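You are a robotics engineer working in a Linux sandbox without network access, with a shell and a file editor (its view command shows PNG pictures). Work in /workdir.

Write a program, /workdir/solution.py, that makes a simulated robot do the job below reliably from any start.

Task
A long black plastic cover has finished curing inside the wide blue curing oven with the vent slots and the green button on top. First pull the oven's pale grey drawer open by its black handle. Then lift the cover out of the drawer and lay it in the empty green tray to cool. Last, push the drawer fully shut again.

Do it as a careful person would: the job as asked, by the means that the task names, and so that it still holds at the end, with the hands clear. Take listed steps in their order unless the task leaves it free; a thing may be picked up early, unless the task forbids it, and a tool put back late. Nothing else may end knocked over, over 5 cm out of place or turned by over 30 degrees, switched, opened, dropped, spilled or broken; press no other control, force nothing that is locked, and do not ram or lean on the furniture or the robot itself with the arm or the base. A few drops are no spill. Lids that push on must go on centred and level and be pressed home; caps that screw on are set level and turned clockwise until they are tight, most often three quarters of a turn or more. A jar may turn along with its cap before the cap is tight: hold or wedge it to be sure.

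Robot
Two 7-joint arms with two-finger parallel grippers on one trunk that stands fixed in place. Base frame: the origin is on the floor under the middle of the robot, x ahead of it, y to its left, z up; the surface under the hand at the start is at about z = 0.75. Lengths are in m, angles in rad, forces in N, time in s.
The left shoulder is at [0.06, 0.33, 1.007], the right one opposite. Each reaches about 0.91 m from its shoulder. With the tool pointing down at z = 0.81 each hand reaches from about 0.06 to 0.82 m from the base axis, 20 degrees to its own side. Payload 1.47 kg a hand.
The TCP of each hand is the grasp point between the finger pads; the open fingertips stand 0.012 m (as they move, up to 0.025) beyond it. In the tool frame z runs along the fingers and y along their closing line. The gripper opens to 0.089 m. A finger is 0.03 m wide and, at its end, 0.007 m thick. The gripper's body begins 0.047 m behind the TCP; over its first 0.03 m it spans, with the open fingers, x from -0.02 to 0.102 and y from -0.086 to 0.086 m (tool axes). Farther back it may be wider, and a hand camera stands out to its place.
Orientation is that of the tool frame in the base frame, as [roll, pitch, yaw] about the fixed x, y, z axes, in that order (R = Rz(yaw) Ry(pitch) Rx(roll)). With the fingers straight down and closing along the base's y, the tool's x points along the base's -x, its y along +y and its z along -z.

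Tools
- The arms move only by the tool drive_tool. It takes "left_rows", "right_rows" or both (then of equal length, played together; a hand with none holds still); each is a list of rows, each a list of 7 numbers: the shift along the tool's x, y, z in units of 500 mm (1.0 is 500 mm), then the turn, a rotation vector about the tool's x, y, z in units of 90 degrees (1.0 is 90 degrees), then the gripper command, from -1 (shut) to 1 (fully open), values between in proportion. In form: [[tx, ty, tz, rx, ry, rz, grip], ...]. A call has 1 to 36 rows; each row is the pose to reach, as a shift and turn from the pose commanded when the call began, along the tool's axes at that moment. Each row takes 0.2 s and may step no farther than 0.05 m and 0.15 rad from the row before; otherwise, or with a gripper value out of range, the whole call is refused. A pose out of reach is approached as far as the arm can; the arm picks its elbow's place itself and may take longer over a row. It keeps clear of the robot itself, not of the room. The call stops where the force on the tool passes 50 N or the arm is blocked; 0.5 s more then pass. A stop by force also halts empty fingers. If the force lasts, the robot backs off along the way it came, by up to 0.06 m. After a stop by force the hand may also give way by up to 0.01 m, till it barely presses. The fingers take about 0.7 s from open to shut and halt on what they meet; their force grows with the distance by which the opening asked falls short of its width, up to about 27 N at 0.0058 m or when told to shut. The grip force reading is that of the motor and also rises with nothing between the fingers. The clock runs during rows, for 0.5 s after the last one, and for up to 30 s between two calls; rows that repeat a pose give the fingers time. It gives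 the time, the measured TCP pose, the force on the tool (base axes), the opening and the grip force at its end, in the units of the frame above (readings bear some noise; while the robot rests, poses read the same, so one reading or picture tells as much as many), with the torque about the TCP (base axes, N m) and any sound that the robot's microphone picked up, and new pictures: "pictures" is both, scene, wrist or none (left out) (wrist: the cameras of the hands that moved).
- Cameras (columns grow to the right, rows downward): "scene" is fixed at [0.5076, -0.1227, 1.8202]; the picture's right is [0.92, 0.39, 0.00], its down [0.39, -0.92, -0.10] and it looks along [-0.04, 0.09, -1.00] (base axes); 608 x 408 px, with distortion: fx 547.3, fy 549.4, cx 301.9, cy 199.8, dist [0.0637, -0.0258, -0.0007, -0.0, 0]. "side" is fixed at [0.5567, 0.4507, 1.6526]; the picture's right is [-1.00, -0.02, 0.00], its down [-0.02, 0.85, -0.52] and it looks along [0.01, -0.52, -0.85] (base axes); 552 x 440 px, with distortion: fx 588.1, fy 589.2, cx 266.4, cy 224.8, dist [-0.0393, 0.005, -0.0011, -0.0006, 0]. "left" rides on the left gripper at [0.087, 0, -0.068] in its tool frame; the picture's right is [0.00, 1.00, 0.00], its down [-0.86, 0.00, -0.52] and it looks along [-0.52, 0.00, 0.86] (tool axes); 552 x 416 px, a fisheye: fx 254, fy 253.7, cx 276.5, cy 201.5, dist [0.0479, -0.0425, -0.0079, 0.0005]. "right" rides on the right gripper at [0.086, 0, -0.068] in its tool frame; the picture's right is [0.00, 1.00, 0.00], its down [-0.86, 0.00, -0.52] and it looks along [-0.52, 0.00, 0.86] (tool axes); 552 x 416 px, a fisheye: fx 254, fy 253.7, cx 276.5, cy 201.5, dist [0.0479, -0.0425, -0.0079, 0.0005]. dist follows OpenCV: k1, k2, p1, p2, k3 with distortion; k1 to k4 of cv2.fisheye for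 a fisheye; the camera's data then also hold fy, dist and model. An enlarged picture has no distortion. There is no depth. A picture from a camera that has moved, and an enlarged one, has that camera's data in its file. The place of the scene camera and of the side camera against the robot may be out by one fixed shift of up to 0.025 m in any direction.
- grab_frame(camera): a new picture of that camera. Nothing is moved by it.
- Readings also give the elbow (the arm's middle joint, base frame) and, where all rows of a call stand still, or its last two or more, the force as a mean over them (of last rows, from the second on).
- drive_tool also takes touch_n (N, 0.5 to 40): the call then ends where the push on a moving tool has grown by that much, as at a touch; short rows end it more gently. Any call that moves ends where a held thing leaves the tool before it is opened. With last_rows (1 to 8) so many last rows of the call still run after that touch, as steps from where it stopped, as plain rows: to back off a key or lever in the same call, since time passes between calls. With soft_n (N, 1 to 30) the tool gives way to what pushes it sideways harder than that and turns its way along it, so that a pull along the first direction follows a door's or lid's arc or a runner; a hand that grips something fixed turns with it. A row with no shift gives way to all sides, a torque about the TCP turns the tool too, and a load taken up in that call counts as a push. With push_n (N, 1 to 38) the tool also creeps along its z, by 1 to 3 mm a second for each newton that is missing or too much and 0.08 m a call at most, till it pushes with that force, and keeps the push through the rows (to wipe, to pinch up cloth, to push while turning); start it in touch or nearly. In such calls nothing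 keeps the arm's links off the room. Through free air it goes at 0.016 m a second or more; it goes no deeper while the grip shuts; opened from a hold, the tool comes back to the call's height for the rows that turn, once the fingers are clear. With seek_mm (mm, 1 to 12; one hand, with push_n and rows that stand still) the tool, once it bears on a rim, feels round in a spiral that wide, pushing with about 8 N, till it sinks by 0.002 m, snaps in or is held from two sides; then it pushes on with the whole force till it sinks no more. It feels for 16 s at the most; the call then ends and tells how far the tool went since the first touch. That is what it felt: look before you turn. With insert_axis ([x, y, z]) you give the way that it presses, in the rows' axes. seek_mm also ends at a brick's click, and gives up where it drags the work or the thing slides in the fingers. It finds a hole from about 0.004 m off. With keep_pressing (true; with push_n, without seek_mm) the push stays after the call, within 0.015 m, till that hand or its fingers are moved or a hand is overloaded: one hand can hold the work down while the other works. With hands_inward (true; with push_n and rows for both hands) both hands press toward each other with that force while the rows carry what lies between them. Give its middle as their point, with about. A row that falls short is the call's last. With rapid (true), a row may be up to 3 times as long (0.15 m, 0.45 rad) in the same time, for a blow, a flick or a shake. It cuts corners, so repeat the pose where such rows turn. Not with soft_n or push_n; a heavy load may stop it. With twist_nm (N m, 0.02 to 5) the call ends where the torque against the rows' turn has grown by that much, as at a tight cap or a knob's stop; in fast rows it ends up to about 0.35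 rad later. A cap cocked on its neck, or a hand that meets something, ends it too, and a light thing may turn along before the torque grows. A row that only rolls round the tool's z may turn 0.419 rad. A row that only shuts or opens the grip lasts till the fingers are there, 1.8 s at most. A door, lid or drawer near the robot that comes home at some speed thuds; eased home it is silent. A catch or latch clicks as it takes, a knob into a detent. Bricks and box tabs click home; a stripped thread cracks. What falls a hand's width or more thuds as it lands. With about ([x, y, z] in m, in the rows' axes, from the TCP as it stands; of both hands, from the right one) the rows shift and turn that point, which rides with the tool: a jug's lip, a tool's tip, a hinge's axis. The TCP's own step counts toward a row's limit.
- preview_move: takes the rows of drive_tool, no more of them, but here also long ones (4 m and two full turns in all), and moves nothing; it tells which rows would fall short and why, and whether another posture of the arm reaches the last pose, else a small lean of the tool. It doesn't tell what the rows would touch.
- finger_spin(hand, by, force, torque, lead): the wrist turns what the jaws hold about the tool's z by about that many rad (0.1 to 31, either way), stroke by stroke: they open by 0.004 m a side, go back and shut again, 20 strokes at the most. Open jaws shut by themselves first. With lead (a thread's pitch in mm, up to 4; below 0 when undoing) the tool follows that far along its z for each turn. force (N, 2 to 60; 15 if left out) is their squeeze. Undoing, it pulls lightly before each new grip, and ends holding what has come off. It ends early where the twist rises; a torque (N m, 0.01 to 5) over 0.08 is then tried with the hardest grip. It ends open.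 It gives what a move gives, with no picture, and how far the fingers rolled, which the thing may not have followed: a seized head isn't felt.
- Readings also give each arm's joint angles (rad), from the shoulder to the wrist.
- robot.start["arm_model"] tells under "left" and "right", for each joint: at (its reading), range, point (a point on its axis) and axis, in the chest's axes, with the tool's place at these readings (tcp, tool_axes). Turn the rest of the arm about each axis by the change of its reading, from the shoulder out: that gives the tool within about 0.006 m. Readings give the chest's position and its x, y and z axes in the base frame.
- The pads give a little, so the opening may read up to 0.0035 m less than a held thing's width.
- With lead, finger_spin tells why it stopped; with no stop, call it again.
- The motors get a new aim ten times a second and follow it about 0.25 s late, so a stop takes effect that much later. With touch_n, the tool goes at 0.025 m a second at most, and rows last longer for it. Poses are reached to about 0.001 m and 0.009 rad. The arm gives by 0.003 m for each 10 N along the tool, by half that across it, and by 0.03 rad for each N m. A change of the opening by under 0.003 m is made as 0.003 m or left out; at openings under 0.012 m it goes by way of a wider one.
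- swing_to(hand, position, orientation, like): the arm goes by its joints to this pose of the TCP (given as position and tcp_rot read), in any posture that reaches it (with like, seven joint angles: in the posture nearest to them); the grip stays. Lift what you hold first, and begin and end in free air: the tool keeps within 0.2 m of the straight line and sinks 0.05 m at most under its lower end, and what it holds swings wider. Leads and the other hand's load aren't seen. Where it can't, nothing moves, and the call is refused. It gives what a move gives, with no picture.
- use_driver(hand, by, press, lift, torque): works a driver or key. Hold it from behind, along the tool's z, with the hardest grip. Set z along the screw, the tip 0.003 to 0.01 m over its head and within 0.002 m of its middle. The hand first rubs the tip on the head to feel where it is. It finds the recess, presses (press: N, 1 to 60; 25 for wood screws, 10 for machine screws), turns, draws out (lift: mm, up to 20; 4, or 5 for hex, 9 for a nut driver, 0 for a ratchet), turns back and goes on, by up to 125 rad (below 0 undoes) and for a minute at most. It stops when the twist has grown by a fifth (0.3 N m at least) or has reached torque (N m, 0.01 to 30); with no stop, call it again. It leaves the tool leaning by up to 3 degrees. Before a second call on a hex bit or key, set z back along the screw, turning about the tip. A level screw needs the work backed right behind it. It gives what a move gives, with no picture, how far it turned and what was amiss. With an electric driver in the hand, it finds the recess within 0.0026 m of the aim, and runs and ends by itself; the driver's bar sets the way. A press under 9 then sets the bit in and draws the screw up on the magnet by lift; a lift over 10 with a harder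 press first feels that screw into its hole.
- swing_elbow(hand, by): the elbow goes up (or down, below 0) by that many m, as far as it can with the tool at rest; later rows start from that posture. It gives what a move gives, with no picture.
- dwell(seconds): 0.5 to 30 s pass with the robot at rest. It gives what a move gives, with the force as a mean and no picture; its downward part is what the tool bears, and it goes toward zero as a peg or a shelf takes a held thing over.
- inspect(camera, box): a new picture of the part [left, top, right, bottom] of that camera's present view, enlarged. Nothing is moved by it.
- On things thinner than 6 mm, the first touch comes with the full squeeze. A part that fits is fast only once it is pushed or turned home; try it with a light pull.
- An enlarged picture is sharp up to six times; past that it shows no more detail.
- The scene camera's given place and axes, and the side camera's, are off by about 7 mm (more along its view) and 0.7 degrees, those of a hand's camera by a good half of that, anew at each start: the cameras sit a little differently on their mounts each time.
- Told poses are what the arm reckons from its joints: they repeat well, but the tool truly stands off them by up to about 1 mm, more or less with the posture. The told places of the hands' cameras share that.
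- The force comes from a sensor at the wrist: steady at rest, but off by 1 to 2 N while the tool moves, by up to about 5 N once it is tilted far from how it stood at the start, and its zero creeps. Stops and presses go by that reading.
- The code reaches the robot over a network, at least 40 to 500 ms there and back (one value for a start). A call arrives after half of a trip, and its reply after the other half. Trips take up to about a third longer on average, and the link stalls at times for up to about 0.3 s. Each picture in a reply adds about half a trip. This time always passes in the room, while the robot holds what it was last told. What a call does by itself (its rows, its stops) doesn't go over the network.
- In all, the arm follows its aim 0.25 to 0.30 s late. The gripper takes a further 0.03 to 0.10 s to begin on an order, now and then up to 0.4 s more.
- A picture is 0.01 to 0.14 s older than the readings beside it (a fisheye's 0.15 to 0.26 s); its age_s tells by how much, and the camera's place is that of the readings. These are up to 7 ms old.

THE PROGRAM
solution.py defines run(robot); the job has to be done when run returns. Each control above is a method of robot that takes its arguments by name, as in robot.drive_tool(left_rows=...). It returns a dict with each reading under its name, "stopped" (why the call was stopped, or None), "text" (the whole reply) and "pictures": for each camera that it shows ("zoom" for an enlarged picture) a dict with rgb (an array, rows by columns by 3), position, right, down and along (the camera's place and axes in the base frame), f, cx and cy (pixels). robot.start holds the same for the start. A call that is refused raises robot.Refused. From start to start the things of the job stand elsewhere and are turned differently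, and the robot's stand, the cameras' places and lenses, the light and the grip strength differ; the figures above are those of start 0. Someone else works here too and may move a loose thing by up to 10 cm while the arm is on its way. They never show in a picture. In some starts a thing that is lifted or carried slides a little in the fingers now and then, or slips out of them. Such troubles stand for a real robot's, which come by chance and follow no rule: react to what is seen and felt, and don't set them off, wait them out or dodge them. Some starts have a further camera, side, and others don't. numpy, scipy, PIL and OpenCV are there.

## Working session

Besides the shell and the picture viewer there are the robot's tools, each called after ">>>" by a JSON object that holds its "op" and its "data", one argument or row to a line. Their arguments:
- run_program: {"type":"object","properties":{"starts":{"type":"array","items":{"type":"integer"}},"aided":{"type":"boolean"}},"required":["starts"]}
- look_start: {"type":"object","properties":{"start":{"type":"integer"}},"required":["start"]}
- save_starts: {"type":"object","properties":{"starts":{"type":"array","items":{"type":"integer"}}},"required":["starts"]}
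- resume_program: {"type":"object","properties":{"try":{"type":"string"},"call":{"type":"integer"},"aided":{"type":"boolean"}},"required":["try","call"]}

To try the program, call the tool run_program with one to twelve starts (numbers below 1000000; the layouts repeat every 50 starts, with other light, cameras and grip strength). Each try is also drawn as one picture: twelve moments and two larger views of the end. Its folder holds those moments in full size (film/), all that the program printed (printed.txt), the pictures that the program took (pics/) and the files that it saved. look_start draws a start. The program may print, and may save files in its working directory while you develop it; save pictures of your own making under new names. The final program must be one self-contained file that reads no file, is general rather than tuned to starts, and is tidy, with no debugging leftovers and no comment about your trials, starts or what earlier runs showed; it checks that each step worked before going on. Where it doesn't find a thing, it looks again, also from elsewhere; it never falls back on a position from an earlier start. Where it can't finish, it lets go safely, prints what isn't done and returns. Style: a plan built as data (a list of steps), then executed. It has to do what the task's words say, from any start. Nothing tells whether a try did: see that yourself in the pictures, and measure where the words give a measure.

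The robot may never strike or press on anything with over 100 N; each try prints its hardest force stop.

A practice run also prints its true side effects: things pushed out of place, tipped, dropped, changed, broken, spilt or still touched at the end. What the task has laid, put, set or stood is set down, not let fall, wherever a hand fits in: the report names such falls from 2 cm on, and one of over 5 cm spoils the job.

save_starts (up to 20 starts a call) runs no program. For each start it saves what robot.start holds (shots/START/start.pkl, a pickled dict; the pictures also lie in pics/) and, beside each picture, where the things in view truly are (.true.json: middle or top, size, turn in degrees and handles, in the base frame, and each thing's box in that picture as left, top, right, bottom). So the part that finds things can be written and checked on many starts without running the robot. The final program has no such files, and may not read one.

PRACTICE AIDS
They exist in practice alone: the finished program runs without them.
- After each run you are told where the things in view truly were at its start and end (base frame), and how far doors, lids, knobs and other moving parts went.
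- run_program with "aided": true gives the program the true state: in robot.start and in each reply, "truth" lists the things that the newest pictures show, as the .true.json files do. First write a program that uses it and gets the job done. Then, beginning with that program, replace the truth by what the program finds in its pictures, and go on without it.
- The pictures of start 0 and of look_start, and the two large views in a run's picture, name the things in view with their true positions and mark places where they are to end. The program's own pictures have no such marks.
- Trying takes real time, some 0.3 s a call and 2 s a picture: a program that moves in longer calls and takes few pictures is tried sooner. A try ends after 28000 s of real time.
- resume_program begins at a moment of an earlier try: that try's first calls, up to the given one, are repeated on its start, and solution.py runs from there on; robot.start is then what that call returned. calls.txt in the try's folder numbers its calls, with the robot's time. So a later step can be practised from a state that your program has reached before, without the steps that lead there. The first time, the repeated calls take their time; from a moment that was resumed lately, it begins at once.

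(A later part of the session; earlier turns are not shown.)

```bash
        bench.paint(taken, placed(np.array([(x, y, 0) for x, y in ((-depth, -half), (-depth, half), (0.1, half), (0.1, -half))]),
                                  oven.pose), bench.UNKNOWN)
    fits = bench.under(taken, thing, (0.024, 0.006)) == 0
    spare = cv2.distanceTransform(fits.astype(np.uint8), cv2.DIST_L2, 3)[::3, ::3] * bench.CELL
    cells = np.argwhere(spare > 0)
    return cells * 3 * bench.CELL + bench.origin, 25 * (0.016 - spare[spare > 0]).clip(0)
EOF
cat > src/d_act.py <<'EOF'


# ---------------------------------------------------------------- the hands

CRUISE = 0.92
HOVER = 0.11
OVERHEAD = turn(X, 20) @ DOWN


class Miss(Trouble):
    """One attempt went wrong in a way that another look and another attempt can mend."""


class Hand:
    """One arm, moved along straight lines."""

    def __init__(self, robot, side):
        self.robot, self.side, self.reply = robot, side, robot.start
        self.opening = FULL_OPENING
        self.mount = np.zeros(6)

    @property
    def position(self):
        return np.array(self.reply[self.side + "_position"])

    @property
    def axes(self):
        return Rotation.from_euler("xyz", self.reply[self.side + "_tcp_rot"]).as_matrix()

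    @property
    def width(self):
        return self.reply[self.side + "_width"]

    def drive(self, position=None, axes=None, opening=None, step=0.035, settle=0, **options):
        """Go straight to a pose; returns why the move was stopped, or None."""
        position = self.position if position is None else position
        axes = self.axes if axes is None else axes
        self.opening = self.opening if opening is None else min(opening, FULL_OPENING)
        while True:
            shift = (position - self.position) @ self.axes
            twist = Rotation.from_matrix(self.axes.T @ axes).as_rotvec()
            count = int(max(np.linalg.norm(shift) / step, np.linalg.norm(twist) / 0.12)) + 1
            shares = [min(1, row / count) for row in range(1, count + settle + 1)]
            rows = [[*map(float, share * np.r_[shift / 0.5, twist / (np.pi / 2)]), float(2 * self.opening / FULL_OPENING - 1)]
                    for share in shares[:36]]
            before = self.position
            self.reply = self.robot.drive_tool(**{self.side + "_rows": rows}, **options)
            if self.reply["stopped"] or count <= 36 or np.linalg.norm(self.position - before) < 0.01:
                return self.reply["stopped"]

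    def move(self, position=None, axes=None, opening=None, **options):
        """A move through free air, which has to arrive."""
        stopped = self.drive(position, axes, opening, **options)
        if stopped:
            raise Miss(stopped)
        if position is not None and np.linalg.norm(self.position - position) > 0.015:
            raise Miss("the hand did not get where it was sent")

    def feel(self, position, axes=None, force=5):
        """Creep toward a pose till something is touched; returns how far short of it the hand is."""
        way = unit(position - self.position)
        self.drive(position, axes, step=0.005, touch_n=force)
        return (position - self.position) @ way

    def rise(self, height):
        if self.position[2] < height - 0.005:
            self.move(within_reach(np.r_[self.position[:2], height], self.axes))

    def travel(self, position, axes, opening=None):
        """Go to a pose over the top of everything on the bench."""
        position = within_reach(position, axes)
        if np.linalg.norm((position - self.position)[:2]) > 0.03:
            self.rise(CRUISE)
        if position[2] < CRUISE - 0.015:
            self.move(within_reach(np.r_[position[:2], max(CRUISE, min(self.position[2], 0.95))], axes), axes, opening)
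        self.move(position, axes, opening, settle=2)

    def view(self):
        picture = self.robot.grab_frame(camera=self.side)
        return View({**self.reply, "pictures": picture["pictures"]}, self.side, self.mount)

    def look_from(self, position, axes):
        self.travel(position, axes, FULL_OPENING)
        return self.view()

    def holds(self, width):
        return self.opening == 0 and max(width - 0.008, 0.0012) < self.width < width + 0.008

    def carry(self, position, axes, width, step=0.02):
        self.move(position, axes, step=step)
        if not self.holds(width):
            raise Miss("the thing slipped out of the fingers")

    def let_go(self):
        """Set down whatever is held, open the fingers a little and rise clear."""
        if self.opening == 0 and self.width > 0.0012:
            self.feel(np.r_[self.position[:2], BENCH + 0.02])
            self.drive(opening=self.width + 0.01, settle=2)
        self.drive(within_reach(np.r_[self.position[:2], max(self.position[2], CRUISE)], self.axes), step=0.015)


# ---------------------------------------------------------------- the job

OVEN_LOOKOUTS = [(0.58, -0.07, 1.02), (0.55, -0.3, 1.02), (0.5, 0.13, 1.02), (0.42, -0.07, 1.05)]
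BENCH_LOOKOUTS = [(-0.14, -0.2), (-0.34, -0.14), (-0.32, 0.1), (-0.15, 0.02)]
SPARE_LOOKOUTS = [(-0.42, -0.36), (-0.44, -0.24)]
WANTED_TRAVEL = 0.16
ALL_WAYS = range(-100, 80, 10)


class Job:
    """What is known about the bench, and the steps that work on it."""

    def __init__(self, robot):
        self.hand, self.watcher = Hand(robot, "right"), Hand(robot, "left")
        self.oven = self.tray = self.cover = self.bench = None
        self.things, self.views, self.homes = [], [], {}
        self.drawn = 0.0

    # ---- looking

    def look_down(self, x, y):
        """A view from over a place given in the oven's frame."""
        return self.hand.look_from(self.oven.point(x, y, 0.23), self.oven.axes @ OVERHEAD)

    def find_oven(self):
        forward = turn(Y, -15) @ aim(-Z, -X)
        for lookout in OVEN_LOOKOUTS:
            view = self.hand.look_from(np.array(lookout), forward)
            for oven in search([view], OVEN, (lookout[0] + 0.22, lookout[1], 0), (0.2, 0.24), range(-20, 21, 5), step=0.01):
                front = self.hand.look_from(oven.point(-0.09, 0, 0.17), oven.axes @ turn(Y, -10) @ forward)
                if search([front], OVEN, oven.pose, (0.02, 0.02), (-3, 0, 3)):
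                    return oven, [view, front]
        raise Trouble("the oven was not found")

    def survey(self):
        """Find the oven, the tray and the things in front of the drawer; learn both cameras' mounts."""
        hand, watcher = self.hand, self.watcher
        watcher.move(np.array([0.38, 0.5, 1.08]), aim((0.1, -0.5, -1), -X))
        self.oven, slanted = self.find_oven()
        oven = self.oven
        self.views = [self.look_down(x, y) for x, y in BENCH_LOOKOUTS]
        refine(slanted + self.views, [oven], [oven.pose, hand.mount], (0.01, 0.008, 0.006, 0.004, 0.003, 0.002))
        if match(slanted + self.views, OVEN, oven.pose[None], BENCH, 0.003)[0] < OVEN.score:
            raise Miss("the oven's edges do not fit the pictures")
        middle = (*oven.point(-0.2, 0)[:2], oven.pose[2])
        self.things = []
        for kind in (PAD, SPONGE, BRUSH):
            self.things += search(self.views, kind, middle, (0.16, 0.26), ALL_WAYS[::2])
        self.things += search(self.views, BOARD, (*oven.point(-0.38, -0.05)[:2], oven.pose[2]), (0.14, 0.2), ALL_WAYS, step=0.012)
        for lamp in search(self.views, LAMP, middle, (0.16, 0.24), range(-45, 45, 15), step=0.006, count=4):
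            if clearance(lamp.point()[None], [thing.solid() for thing in self.things]) > 0.02:
                self.things.append(lamp)
        self.tray = self.find_tray()
        self.things.append(self.tray)
        everything = [oven] + self.things
        refine(slanted + self.views, everything, [thing.pose for thing in everything] + [hand.mount])
        refine([watcher.view()], everything, [watcher.mount], (0.012, 0.01, 0.008, 0.006, 0.004, 0.003))

    def find_tray(self):
        views = self.views
        for x, y in [(-0.42, 0.1), (-0.45, 0.25), (-0.45, -0.1), (-0.45, -0.3)]:
            for tray in search(views, TRAY, (*self.oven.point(x, y)[:2], self.oven.pose[2]), (0.16, 0.22), ALL_WAYS, step=0.014):
                return tray
            views = [self.look_down(x, y - 0.05), self.watcher.view()]
        raise Trouble("the green tray was not found")

    def sight(self, thing, views, reach):
        """Update the thing's pose if the views show it within `reach` of where it was last known."""
        period = 90 if thing.kind.width == thing.kind.length else 180
        yaws = range(-period // 2, period // 2, 10) if reach > 0.03 else (-5, 0, 5)
        step = 0.012 if thing.kind is TRAY else 0.007
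        twins = [other.solid() for other in self.things if other.kind is thing.kind and other is not thing]
        for found in search(views, thing.kind, thing.pose, (reach, reach), yaws, thing.foot, step, 1 + len(twins)):
            if clearance(found.point()[None], twins) > 0.01:
                refine(views, [found], [found.pose])
                thing.pose = found.pose
                return True
        return False

    def find_again(self, thing):
        """Look for a thing round its last known place, from more than one side if need be."""
        x, y, _ = self.oven.local(thing.point())
        views = []
        for dx, dy in ((0, -0.07), (-0.1, 0), (0.03, -0.17)):
            views.append(self.look_down(x + dx, y + dy))
            if self.sight(thing, views, 0.14):
                return
        raise Trouble(f"the {thing.kind.name} was not found again")

    def measure_drawer(self, view):
        """How far the drawer stands out, by its front plate."""
        middle = (*self.oven.point(-TRAVEL / 2)[:2], self.oven.pose[2])
        for plate in search([view], DRAWER, middle, (TRAVEL / 2 + 0.01, 0), (0,), step=0.004):
            refine([view], [plate], [plate.pose])
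            return -self.oven.local(plate.point())[0]
        raise Miss("the drawer's front was not seen")

    def look_at_drawer(self):
        view = self.hand.look_from(self.oven.point(-0.1 - self.drawn, 0, 0.18), self.oven.axes @ turn(Y, -25) @ DOWN)
        self.drawn = self.measure_drawer(view)

    def find_cover(self):
        """Look for the cover in the drawer, in the tray and on the bench, first where it was last."""
        oven = self.oven
        pan = (*oven.point((PLATE_BACK + PAN_BACK) / 2 - self.drawn)[:2], oven.pose[2])
        places = [(pan, (0.065, 0.09), BENCH + PAN_FLOOR, (-0.11, -0.07)), (pan, (0.065, 0.09), BENCH + PAN_FLOOR, (-0.15, 0.02))]
        for point in (self.tray.point(), oven.point(-0.28, 0.08), oven.point(-0.28, -0.15)):
            places.append(((*point[:2], oven.pose[2]), (0.15, 0.16), BENCH + TRAY_FLOOR, oven.local(point)[:2] - (0, 0.07)))
        if self.cover:
            places.sort(key=lambda place: np.hypot(*(self.cover.pose - place[0])[:2]))
        views = []
        for middle, reach, foot, lookout in places:
            views = views[-1:] + [self.look_down(*lookout)]
            for cover in search(views, COVER, middle, reach, ALL_WAYS, foot):
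                refine(views, [cover], [cover.pose])
                return cover
        raise Trouble("the cover was not found")

    # ---- what stands where

    def solids(self, without=None):
        oven, out = self.oven, self.drawn
        solids = [(oven, (OVEN_FRONT, -OVEN_HALF - 0.005), (OVEN_BACK, OVEN_HALF + 0.005), OVEN_TOP + 0.004),
                  (oven, (PLATE_FRONT - out, -PLATE_HALF), (PLATE_BACK - out, PLATE_HALF), PLATE_TOP + 0.001),
                  (oven, (-0.006 - out, -0.066), (PLATE_FRONT - out, 0.066), HANDLE_Z + 0.006),
                  (oven, (PLATE_BACK - out, -PAN_HALF), (PLATE_BACK + 0.008 - out, PAN_HALF), PAN_LIP + 0.004),
                  (oven, (PAN_BACK - 0.008 - out, -PAN_HALF), (PAN_BACK - out, PAN_HALF), PAN_LIP + 0.004)]
        x, y = TRAY.width / 2, TRAY.length / 2
        solids += [(self.tray, (s * x - 0.006, -y), (s * x + 0.006, y), TRAY.height) for s in (-1, 1)]
        solids += [(self.tray, (-x, s * y - 0.006), (x, s * y + 0.006), TRAY.height) for s in (-1, 1)]
        return solids + [thing.solid() for thing in self.others(without) if thing is not self.tray]

    def others(self, thing):
        return [other for other in self.things if other is not thing]

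    def in_the_way(self):
        """The things that the drawer would run into, the largest first."""
        blockers = [thing for thing in self.things if thing.kind.width < 0.07 and free_travel(self.oven, thing) < WANTED_TRAVEL]
        return sorted(blockers, key=lambda thing: (-thing.kind.length, thing.pose[1]))

    def in_tray(self, cover):
        corners = abs(self.tray.local(cover.corners(-0.006)))[:, :2]
        return (corners < (TRAY.width / 2 - 0.008, TRAY.length / 2 - 0.008)).all()

    # ---- handling

    def take(self, thing, choose, attempt):
        """Grip a thing as `choose` plans it, after a last look from just above; returns the grip."""
        hand = self.hand
        for _ in range(4):
            grip, before = choose(), thing.pose.copy()
            if grip is None:
                raise Trouble(f"no clear grip on the {thing.kind.name} is in reach")
            position, axes = grip.at(thing)
            view = hand.look_from(position + HOVER * Z - 0.015 * self.oven.axes[:, 0], axes)
            if not self.sight(thing, [view], 0.014):
                raise Miss(f"the {thing.kind.name} is not where it was")
            if np.hypot(*(thing.pose - before)[:2]) < 0.005 and abs(thing.pose[2] - before[2]) < 0.08:
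                break
        position, axes = grip.at(thing)
        position = position + (0, 0.0015, -0.0015)[attempt % 3] * thing.axes[:, 0]
        hand.move(within_reach(position + HOVER * Z, axes), axes, grip.opening, settle=1)
        hand.move(position + 0.05 * Z, axes, step=0.02, settle=1)
        if hand.feel(position, axes) > 0.005:
            raise Miss(f"the fingers met something on their way down to the {thing.kind.name}")
        hand.move(opening=0, settle=2)
        if not hand.holds(grip.width):
            raise Miss(f"the fingers missed the {thing.kind.name}")
        return grip

    def set_down(self, position, axes, grip):
        """Lower the held thing till it rests; returns False, still holding it, if it rests too high."""
        hand = self.hand
        if hand.position[2] > position[2] + 0.05:
            hand.carry(position + 0.045 * Z, axes, grip.width)
        short = hand.feel(position - 0.012 * Z, axes) - 0.012
        if short > 0.006:
            short = hand.feel(position - 0.012 * Z, axes, 9) - 0.012
        if not hand.holds(grip.width):
            raise Miss("the thing slipped out of the fingers")
        if abs(short + 0.001) > 0.01:
            return False
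        hand.move(opening=max(grip.width + 0.008, 0.02), settle=2)
        hand.move(within_reach(hand.position + HOVER * Z, axes), step=0.015)
        return True

    def shift(self, thing, choose, goal, attempt):
        """Carry a thing, low over the bench, to the pose that `goal` gives for its grip."""
        hand = self.hand
        grip = self.take(thing, choose, attempt)
        target = goal(grip)
        _, bend, lift = best_route(self.bench, thing, self.others(thing), target[None, :2])
        centred = replace(grip, spot=(0, grip.spot[1]))
        try:
            for pose in (thing.pose, np.r_[bend, target[2]], target):
                position, axes = (grip if pose is thing.pose else centred).at(replace(thing, pose=pose))
                hand.carry(position + lift * Z, axes, grip.width, 0.01 if pose is thing.pose else 0.02)
            if not self.set_down(position, axes, grip):
                raise Miss(f"the {thing.kind.name} does not rest on the bench there")
        finally:
            thing.pose = np.r_[(hand.position - position + replace(thing, pose=pose).point())[:2], pose[2]]
        hand.move(opening=FULL_OPENING, settle=2)
        if not self.sight(thing, [hand.view()], 0.02):
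            raise Miss(f"the {thing.kind.name} is not where it was put")

    # ---- the steps; each is told how many attempts at it have failed

    def set_aside(self, attempt, thing):
        if self.bench is None:
            self.views += [self.look_down(x, y) for x, y in SPARE_LOOKOUTS]
            self.bench = BenchMap(self.views, self.things, self.oven)
        if attempt:
            self.find_again(thing)
        if free_travel(self.oven, thing) > TRAVEL + 0.02:
            return
        places, costs = parking_places(self.bench, thing, self.others(thing), self.oven)
        if not len(places):
            raise Trouble(f"there is no room for the {thing.kind.name}")
        goal = replace(thing, pose=np.r_[best_route(self.bench, thing, self.others(thing), places, costs)[0], thing.pose[2]])

        def parking(grip):
            self.homes.setdefault(thing, (np.r_[thing.point(grip.spot[0])[:2], thing.pose[2]], grip))
            return goal.pose

        self.shift(thing, lambda: best_grip(straddles(thing.kind), thing, goal, self.solids(thing)), parking, attempt)

    def put_back(self, attempt, thing):
        if thing not in self.homes:
            return
        home, first = self.homes[thing]
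        if attempt:
            self.find_again(thing)
        if np.hypot(*(thing.pose - home)[:2]) < 0.012 and abs(thing.pose[2] - home[2]) < 0.2:
            return
        options = [(cost + (grip.lean - first.lean) ** 2 / 50 + abs(grip.spot[1] - first.spot[1]) * 200, grip)
                   for cost, grip in straddles(thing.kind)]
        self.shift(thing, lambda: best_grip(options, thing, replace(thing, pose=home), self.solids(thing)), lambda grip: home, attempt)

    def open_drawer(self, attempt):
        hand, oven = self.hand, self.oven
        room = min(free_travel(oven, thing) for thing in self.things)
        travel = min(TRAVEL + 0.02, max(room, min(0.15, room + 0.04)))
        if attempt:
            self.look_at_drawer()
        handle = oven.point(-self.drawn, 0, HANDLE_Z)
        for tilt in range(35, 61, 5):
            axes = oven.axes @ turn(Y, -tilt) @ DOWN
            if stretch(handle - 0.013 * axes[:, 2], axes) < 0.635:
                break
        hand.travel(handle - 0.08 * axes[:, 2], axes, 0.028)
        hand.move(handle - 0.045 * axes[:, 2], axes, step=0.02)
        if hand.feel(handle - 0.013 * axes[:, 2], axes, 8) > 0.005:
            raise Miss("the fingers met something on their way to the handle")
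        hand.drive(opening=0, settle=3, soft_n=4)
        try:
            if not hand.holds(HANDLE_BAR):
                raise Miss("the fingers missed the handle")
            start = hand.position
            hand.feel(start - (travel - self.drawn) * oven.axes[:, 0], axes, 14 + 4 * attempt)
            self.drawn += (start - hand.position) @ oven.axes[:, 0]
            gripped = hand.holds(HANDLE_BAR)
        finally:
            hand.drive(opening=0.023, settle=1)
            hand.drive(hand.position - 0.07 * axes[:, 2], step=0.02)
        if not gripped or self.drawn < min(travel, TRAVEL) - 0.01:
            raise Miss("the drawer did not come out far enough")

    def lift_out(self, cover, grip):
        """Raise the held cover out of the drawer, or off whatever it lies on."""
        hand = self.hand
        position, axes = grip.at(cover)
        hand.carry(position + 0.02 * Z, axes, grip.width, 0.006)
        if cover.foot > BENCH + 0.01:
            position, axes = way_out(cover, grip, self.oven, self.solids()[:2], 0.09)
            hand.carry(position, axes, grip.width, 0.008)
            position = position - 0.02 * Z
        hand.carry(position + (BENCH + 0.13 - cover.foot) * Z, axes, grip.width, 0.01)

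    def check_tray(self):
        """Make sure, with the other hand's camera, where the tray stands now."""
        views = [self.watcher.view()]
        if not (self.sight(self.tray, views, 0.02) or self.sight(self.tray, views, 0.13)):
            self.hand.move(self.hand.position - 0.2 * self.oven.axes[:, 1], step=0.02, settle=2)
            if not self.sight(self.tray, [self.watcher.view(), self.hand.view()], 0.2):
                raise Trouble("the green tray was not found again")

    def move_cover(self, attempt):
        hand, tray = self.hand, self.tray
        cover = self.cover = self.find_cover()
        if attempt and self.in_tray(cover):
            return

        def bed():
            return Thing(COVER, tray.pose.copy(), BENCH + TRAY_FLOOR)

        def choose():
            ways = [pinches(), straddles(COVER)][::-1 if attempt == 3 else 1]
            return best_grip(ways[0], cover, bed(), self.solids()) or best_grip(ways[1], cover, bed(), self.solids())

        grip = self.take(cover, choose, attempt)
        self.lift_out(cover, grip)
        height = hand.position[2]
        try:
            for _ in range(4):
                position, axes = grip.level().at(bed())
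                hand.carry(within_reach(np.r_[position[:2], height], axes), axes, grip.width)
                self.check_tray()
                position, axes = grip.level().at(bed())
                if np.linalg.norm((position - hand.position)[:2]) < 0.02 and self.set_down(position, axes, grip):
                    break
                hand.rise(height)
            else:
                raise Miss("the cover does not rest on the tray's floor")
        finally:
            cover.pose[:2] = hand.position[:2]
        self.cover = self.find_cover()
        self.sight(tray, [hand.view()], 0.02)
        if not self.in_tray(self.cover):
            raise Miss("the cover does not lie inside the tray")

    def shut_drawer(self, attempt):
        hand, oven = self.hand, self.oven
        self.look_at_drawer()
        axes = oven.axes @ turn(Y, -45) @ DOWN

        def against(out):
            return oven.point(PLATE_FRONT - out - 0.005, 0, 0.069) - tip_reach(0) * axes[:, 2]

        hand.travel(against(self.drawn + 0.025) + 0.04 * Z, axes, 0)
        hand.move(against(self.drawn + 0.012), axes, step=0.015)
        short = hand.feel(against(-0.014), axes, 12 + 4 * attempt) - 0.014
        self.drawn = max(short, 0)
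        hand.move(hand.position - 0.04 * oven.axes[:, 0] + 0.05 * Z, step=0.02)
        self.look_at_drawer()
        if short > 0.004 or self.drawn > 0.004:
            raise Miss("the drawer is not fully shut")
        self.drawn = 0.0

    def withdraw(self, attempt):
        self.hand.travel(np.array([0.45, -0.3, 1.03]), DOWN, FULL_OPENING)


# ---------------------------------------------------------------- the plan

@dataclass
class Step:
    """One step of the plan; the job goes on without a step that is not `needed`."""
    text: str
    action: object
    arguments: tuple = ()
    needed: bool = True


def make_plan(job):
    blockers = job.in_the_way()
    return ([Step(f"set the {thing.kind.name} out of the drawer's way", job.set_aside, (thing,), False) for thing in blockers]
            + [Step("pull the drawer open", job.open_drawer),
               Step("lay the cover in the green tray", job.move_cover),
               Step("push the drawer shut", job.shut_drawer)]
            + [Step(f"put the {thing.kind.name} back", job.put_back, (thing,), False) for thing in reversed(blockers)]
            + [Step("take the hand clear", job.withdraw)])


def perform(job, step, attempts=5):
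    """Try a step till it has worked; after a failed attempt the hand is empty and clear."""
    for attempt in range(attempts):
        try:
            step.action(attempt, *step.arguments)
            return True
        except (Trouble, job.hand.robot.Refused) as trouble:
            print(f"{step.text}: {trouble}")
            job.hand.let_go()
            if not isinstance(trouble, Miss):
                break
    return False


def execute(job, plan):
    for index, step in enumerate(plan):
        if not perform(job, step):
            for undone in plan[index:] if step.needed else [step]:
                print("Not done:", undone.text)
            if step.needed:
                return


def run(robot):
    job = Job(robot)
    if perform(job, Step("look over the bench", lambda attempt: job.survey()), attempts=2):
        execute(job, make_plan(job))
    else:
        print("Not done: the drawer was not opened and the cover was not moved")
EOF
sed -i 's/^import itertools/import functools\nimport itertools/; s/dataclass, field, replace/dataclass, replace/' src/a_base.py
sed -i 's/^PAN_BACK, PAN_HALF, PAN_FLOOR, PAN_LIP = .*/&\nTRAY_FLOOR = 0.004/' src/b_see.py
cat > src/z_dev.py <<'EOF'


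# ======================= development logging
import pickle as _pickle, builtins as _b, sys as _sys, time as _time
_LOG = open('log.txt', 'w')
def log(*a): _b.print(*a, file=_LOG, flush=True)
def print(*a): log('PRINT', *a); _b.print(*a)
np.set_printoptions(precision=4, suppress=True, linewidth=200)
_NAMES = {'oven':'curing box drawer','drawer':'curing box drawer','cover':'black yoke cover','tray':'green pass tray','pad':'alcohol pad','lamp head':'lamp head','sponge':'sponge','brush':'board brush','circuit board':'driver board'}
_TRUTH = []
def _callers():
    f = _sys._getframe(2); names = []
    while f and f.f_code.co_name != 'perform':
        if f.f_code.co_name not in ('drive', 'call', '<listcomp>', '<lambda>', 'wrapped'): names.append(f.f_code.co_name)
        f = f.f_back
    return '/'.join(names[::-1])
class _Robot:
    def __init__(s, r): s.r = r; s.start = r.start; s.Refused = r.Refused; s.n = 0; s.k = 0; s.last = r.start; _TRUTH.append(r.start.get('truth', []))
    def __getattr__(s, name):
        def call(**kw):
            L = getattr(s.r, name)(**kw); s.n += 1
            if L.get('pictures'):
                _pickle.dump({**s.last, **L}, open(f'v{s.k:02d}.pkl', 'wb')); log(f'VIEW {s.k} call {s.n}', _callers(), kw.get('camera')); s.k += 1
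                _TRUTH.append(L.get('truth', []))
            if name == 'drive_tool':
                s.last = L; h = 'left' if 'left_rows' in kw else 'right'
                extra = [l for l in L['text'].split('\n') if not l.startswith(('left_', 'right_', 'chest', 'time_s', 'right joints', 'left joints', 'stopped'))]
                log(f'  {s.n}', L['time_s'], _callers(), L[h + '_position'], 'F', L[h + '_ft_force'], 'w', L[h + '_width'], (L['stopped'] or '')[:75], extra or '')
            return L
        return call
def _err(th):
    for T in _TRUTH[::-1]:
        c = [t for t in T if t['name'] == _NAMES[th.kind.name] and 'centre' in t]
        if not c: continue
        if th.kind in (OVEN, DRAWER): return np.round(np.r_[(th.pose[:2] - (np.array(c[0]['handles'][0][:2]) + [c[0]['now'] * (th.kind is OVEN), 0])) * 1e3, np.degrees(th.pose[2])], 1)
        t = min(c, key=lambda t: np.hypot(*(th.pose[:2] - t['centre'][:2]))); per = 90 if th.kind is LAMP else 180
        if th.kind is LAMP and np.hypot(*(th.pose[:2] - t['centre'][:2])) > .03 and T is not _TRUTH[0]: continue
        return np.round(np.r_[(th.pose[:2] - t['centre'][:2]) * 1e3, (np.degrees(th.pose[2]) - (t.get('yaw', 90) - (0 if th.kind is TRAY else 90)) + per / 2) % per - per / 2], 1)
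_search, _refine, _best_grip, _best_route, _run = search, refine, best_grip, best_route, run
def search(views, kind, *a, **k):
    t0 = _time.time(); keep = kind.score; r = _search(views, kind, *a, **k)
    log('SEARCH', _callers(), kind.name, len(views), [round(float(t.score), 2) for t in r], f'{_time.time() - t0:.1f}s'); return r
def refine(views, things, blocks, *a):
    _refine(views, things, blocks, *a)
    log('FIT', [(t.kind.name, t.pose.round(4).tolist(), None if _err(t) is None else _err(t).tolist()) for t in things if any(t.pose is b for b in blocks)], [(b * 1e3).round(1).tolist() for b in blocks if len(b) == 6])
def best_grip(options, thing, goal, solids):
    t0 = _time.time(); g = _best_grip(options, thing, goal, solids)
    log('GRIP', g, g and (round(float(stretch(*g.at(thing))), 3), round(float(gripper_room(*g.at(thing), g.opening, solids)), 4)), f'{_time.time() - t0:.1f}s'); return g
def best_route(bench, thing, others, *a):
    r = _best_route(bench, thing, others, *a); log('ROUTE', thing.kind.name, thing.pose, r)
    cv2.imwrite('map.png', (255 - bench.heights(others) * 2000).astype(np.uint8)[::-1, ::-1]); return r
def run(robot): _run(_Robot(robot))
EOF
cat > build.sh <<'EOF'
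#!/bin/bash
cd /workdir; cat src/a_base.py src/b_see.py src/c_plan.py src/d_act.py > solution.py
[ "$1" = dev ] && cat src/z_dev.py >> solution.py
python3 -m py_compile solution.py && rm -rf __pycache__; wc -l solution.py
EOF
chmod +x build.sh; ./build.sh dev
```

```text
1082 solution.py
```

>>> {"op": "run_program", "data": {
  "starts": [21,0],
  "aided": true
}}

```text
start 21: the program ran to its end; ended at 26 s after 16 calls; force stops 0; side effects: none; picture: runs/010_start21/film.png
truly, at the start (base frame, m): curing box drawer middle [0.838, -0.02, 0.784], slid to 0.0 (shut 0.0, open 0.17); black yoke cover middle [0.927, -0.062, 0.78], turned -98.0 degrees; green pass tray top [0.405, 0.15, 0.754], turned 0.0 degrees; driver board middle [0.437, -0.14, 0.762], turned -88.0 degrees; lamp head middle [0.625, -0.175, 0.778], turned -100.0 degrees; lamp head middle [0.615, -0.1, 0.778], turned -82.0 degrees; green pass tray middle [0.405, 0.15, 0.765], turned 0.0 degrees; sponge middle [0.59, 0.005, 0.765]; board brush middle [0.595, 0.13, 0.767], turned -90.0 degrees; white-dot hub bearing middle [0.64, 0.315, 0.775], slid to 0.0 (shut 0.0, open 0.007); white-dot spindle hub middle [0.64, 0.315, 0.761], turned -90.0 degrees; white spacer middle [0.678, 0.262, 0.768], turned -90.0 degrees; alcohol pad middle [0.661, 0.1, 0.757], turned -90.0 degrees; curing box start button middle [0.84, -0.14, 0.88], slid to -0.0 (shut 0.0, open 0.004); yellow-dot hub bearing middle [0.645, 0.375, 0.775], slid to 0.0 (shut 0.0, open 0.007); yellow-dot spindle hub middle [0.645, 0.375, 0.761], turned -90.0 degrees
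truly, at the end (base frame, m): curing box drawer middle [0.838, -0.02, 0.784], slid to 0.0 (shut 0.0, open 0.17); black yoke cover middle [0.927, -0.062, 0.78], turned -98.0 degrees; green pass tray top [0.405, 0.15, 0.754], turned 0.0 degrees; sponge middle [0.59, 0.005, 0.765]; lamp head middle [0.615, -0.1, 0.778], turned -82.0 degrees; alcohol pad middle [0.661, 0.1, 0.757], turned -90.0 degrees; lamp head middle [0.625, -0.175, 0.778], turned -100.0 degrees; board brush middle [0.595, 0.13, 0.767], turned -90.0 degrees; curing box start button middle [0.84, -0.14, 0.88], slid to -0.0 (shut 0.0, open 0.004); lid middle [0.765, 0.215, 0.791], turned -90.0 degrees; driver board middle [0.437, -0.14, 0.762], turned -88.0 degrees; parts tub middle [0.765, 0.215, 0.771], turned -90.0 degrees; white spacer middle [0.678, 0.262, 0.768], turned -90.0 degrees; green pass tray middle [0.405, 0.15, 0.765], turned 0.0 degrees; lamp head middle [0.525, 0.545, 0.778], turned -84.0 degrees; lamp head middle [0.52, 0.615, 0.778], turned -84.0 degrees
truly, parts that move: curing box drawer slides from 0 (shut) to 170 (open) mm: 0 at the start, 0 to 0 on the way, 0 at the end; white-dot hub bearing slides from 0 (shut) to 7 (open) mm: 0 at the start, 0 to 0 on the way, 0 at the end; curing box start button slides from 0 (shut) to 4 (open) mm: -0 at the start, -0 to -0 on the way, -0 at the end; yellow-dot hub bearing slides from 0 (shut) to 7 (open) mm: 0 at the start, 0 to 0 on the way, 0 at the end; motor pinion turns from 0 (shut) to 360 (open) degrees: -0 at the start, -0 to -0 on the way, -0 at the end; red-dot hub bearing slides from 0 (shut) to 7 (open) mm: 0 at the start, 0 to 0 on the way, 0 at the end; press ram slides from 0 (shut) to 50 (open) mm: 0 at the start, 0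 to 0 on the way, 0 at the end
look over the bench: the oven was not found
Not done: the drawer was not opened and the cover was not moved

start 0: the program ran to its end; ended at 83 s after 42 calls; force stops 0; side effects: none; picture: runs/010_start0/film.png
truly, at the start (base frame, m): curing box drawer middle [0.888, -0.12, 0.784], slid to 0.0 (shut 0.0, open 0.17); black yoke cover middle [0.932, -0.152, 0.78], turned 68.0 degrees; green pass tray top [0.37, 0.0, 0.754], turned 0.0 degrees; lamp head middle [0.59, -0.325, 0.778], turned -100.0 degrees; lamp head middle [0.58, -0.25, 0.778], turned -82.0 degrees; driver board middle [0.402, -0.29, 0.762], turned -88.0 degrees; sponge middle [0.555, -0.145, 0.765]; green pass tray middle [0.37, 0.0, 0.765], turned 0.0 degrees; board brush middle [0.56, -0.02, 0.767], turned -90.0 degrees; alcohol pad middle [0.626, -0.05, 0.757], turned -90.0 degrees; curing box start button middle [0.89, -0.24, 0.88], slid to -0.0 (shut 0.0, open 0.004); white-dot hub bearing middle [0.69, 0.215, 0.775], slid to 0.0 (shut 0.0, open 0.007); white-dot spindle hub middle [0.69, 0.215, 0.761], turned -90.0 degrees
truly, at the end (base frame, m): curing box drawer middle [0.718, -0.12, 0.784], slid to 0.17 (shut 0.0, open 0.17); black yoke cover middle [0.368, -0.205, 0.788], turned 90.0 degrees; green pass tray top [0.37, 0.0, 0.754], turned 0.0 degrees; driver board middle [0.402, -0.29, 0.762], turned -88.0 degrees; lamp head middle [0.58, -0.25, 0.778], turned -82.0 degrees; sponge middle [0.555, -0.145, 0.765]; lamp head middle [0.59, -0.325, 0.778], turned -100.0 degrees; green pass tray middle [0.37, 0.0, 0.765], turned 0.0 degrees; board brush middle [0.56, -0.02, 0.767], turned -90.0 degrees; alcohol pad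 middle [0.626, -0.05, 0.757], turned -90.0 degrees; lamp head middle [0.57, 0.515, 0.778], turned -84.0 degrees; lamp head middle [0.575, 0.445, 0.778], turned -84.0 degrees; motor pinion middle [0.568, 0.625, 0.782], turned to -0.0 degrees (shut 0.0, open 360.0); stepper motor middle [0.578, 0.622, 0.765], turned -104.0 degrees; lamp head middle [0.66, 0.51, 0.778], turned -101.0 degrees; lamp head middle [0.665, 0.435, 0.778], turned -87.0 degrees
truly, parts that move: curing box drawer slides from 0 (shut) to 170 (open) mm: 0 at the start, 0 to 170 on the way, 170 at the end; curing box start button slides from 0 (shut) to 4 (open) mm: -0 at the start, -0 to -0 on the way, -0 at the end; white-dot hub bearing slides from 0 (shut) to 7 (open) mm: 0 at the start, 0 to 0 on the way, 0 at the end; motor pinion turns from 0 (shut) to 360 (open) degrees: -0 at the start, -0 to -0 on the way, -0 at the end; press ram slides from 0 (shut) to 50 (open) mm: 0 at the start, 0 to 0 on the way, 0 at the end
lay the cover in the green tray: the green tray was not found again
Not done: lay the cover in the green tray
Not done: push the drawer shut
Not done: take the hand clear
```

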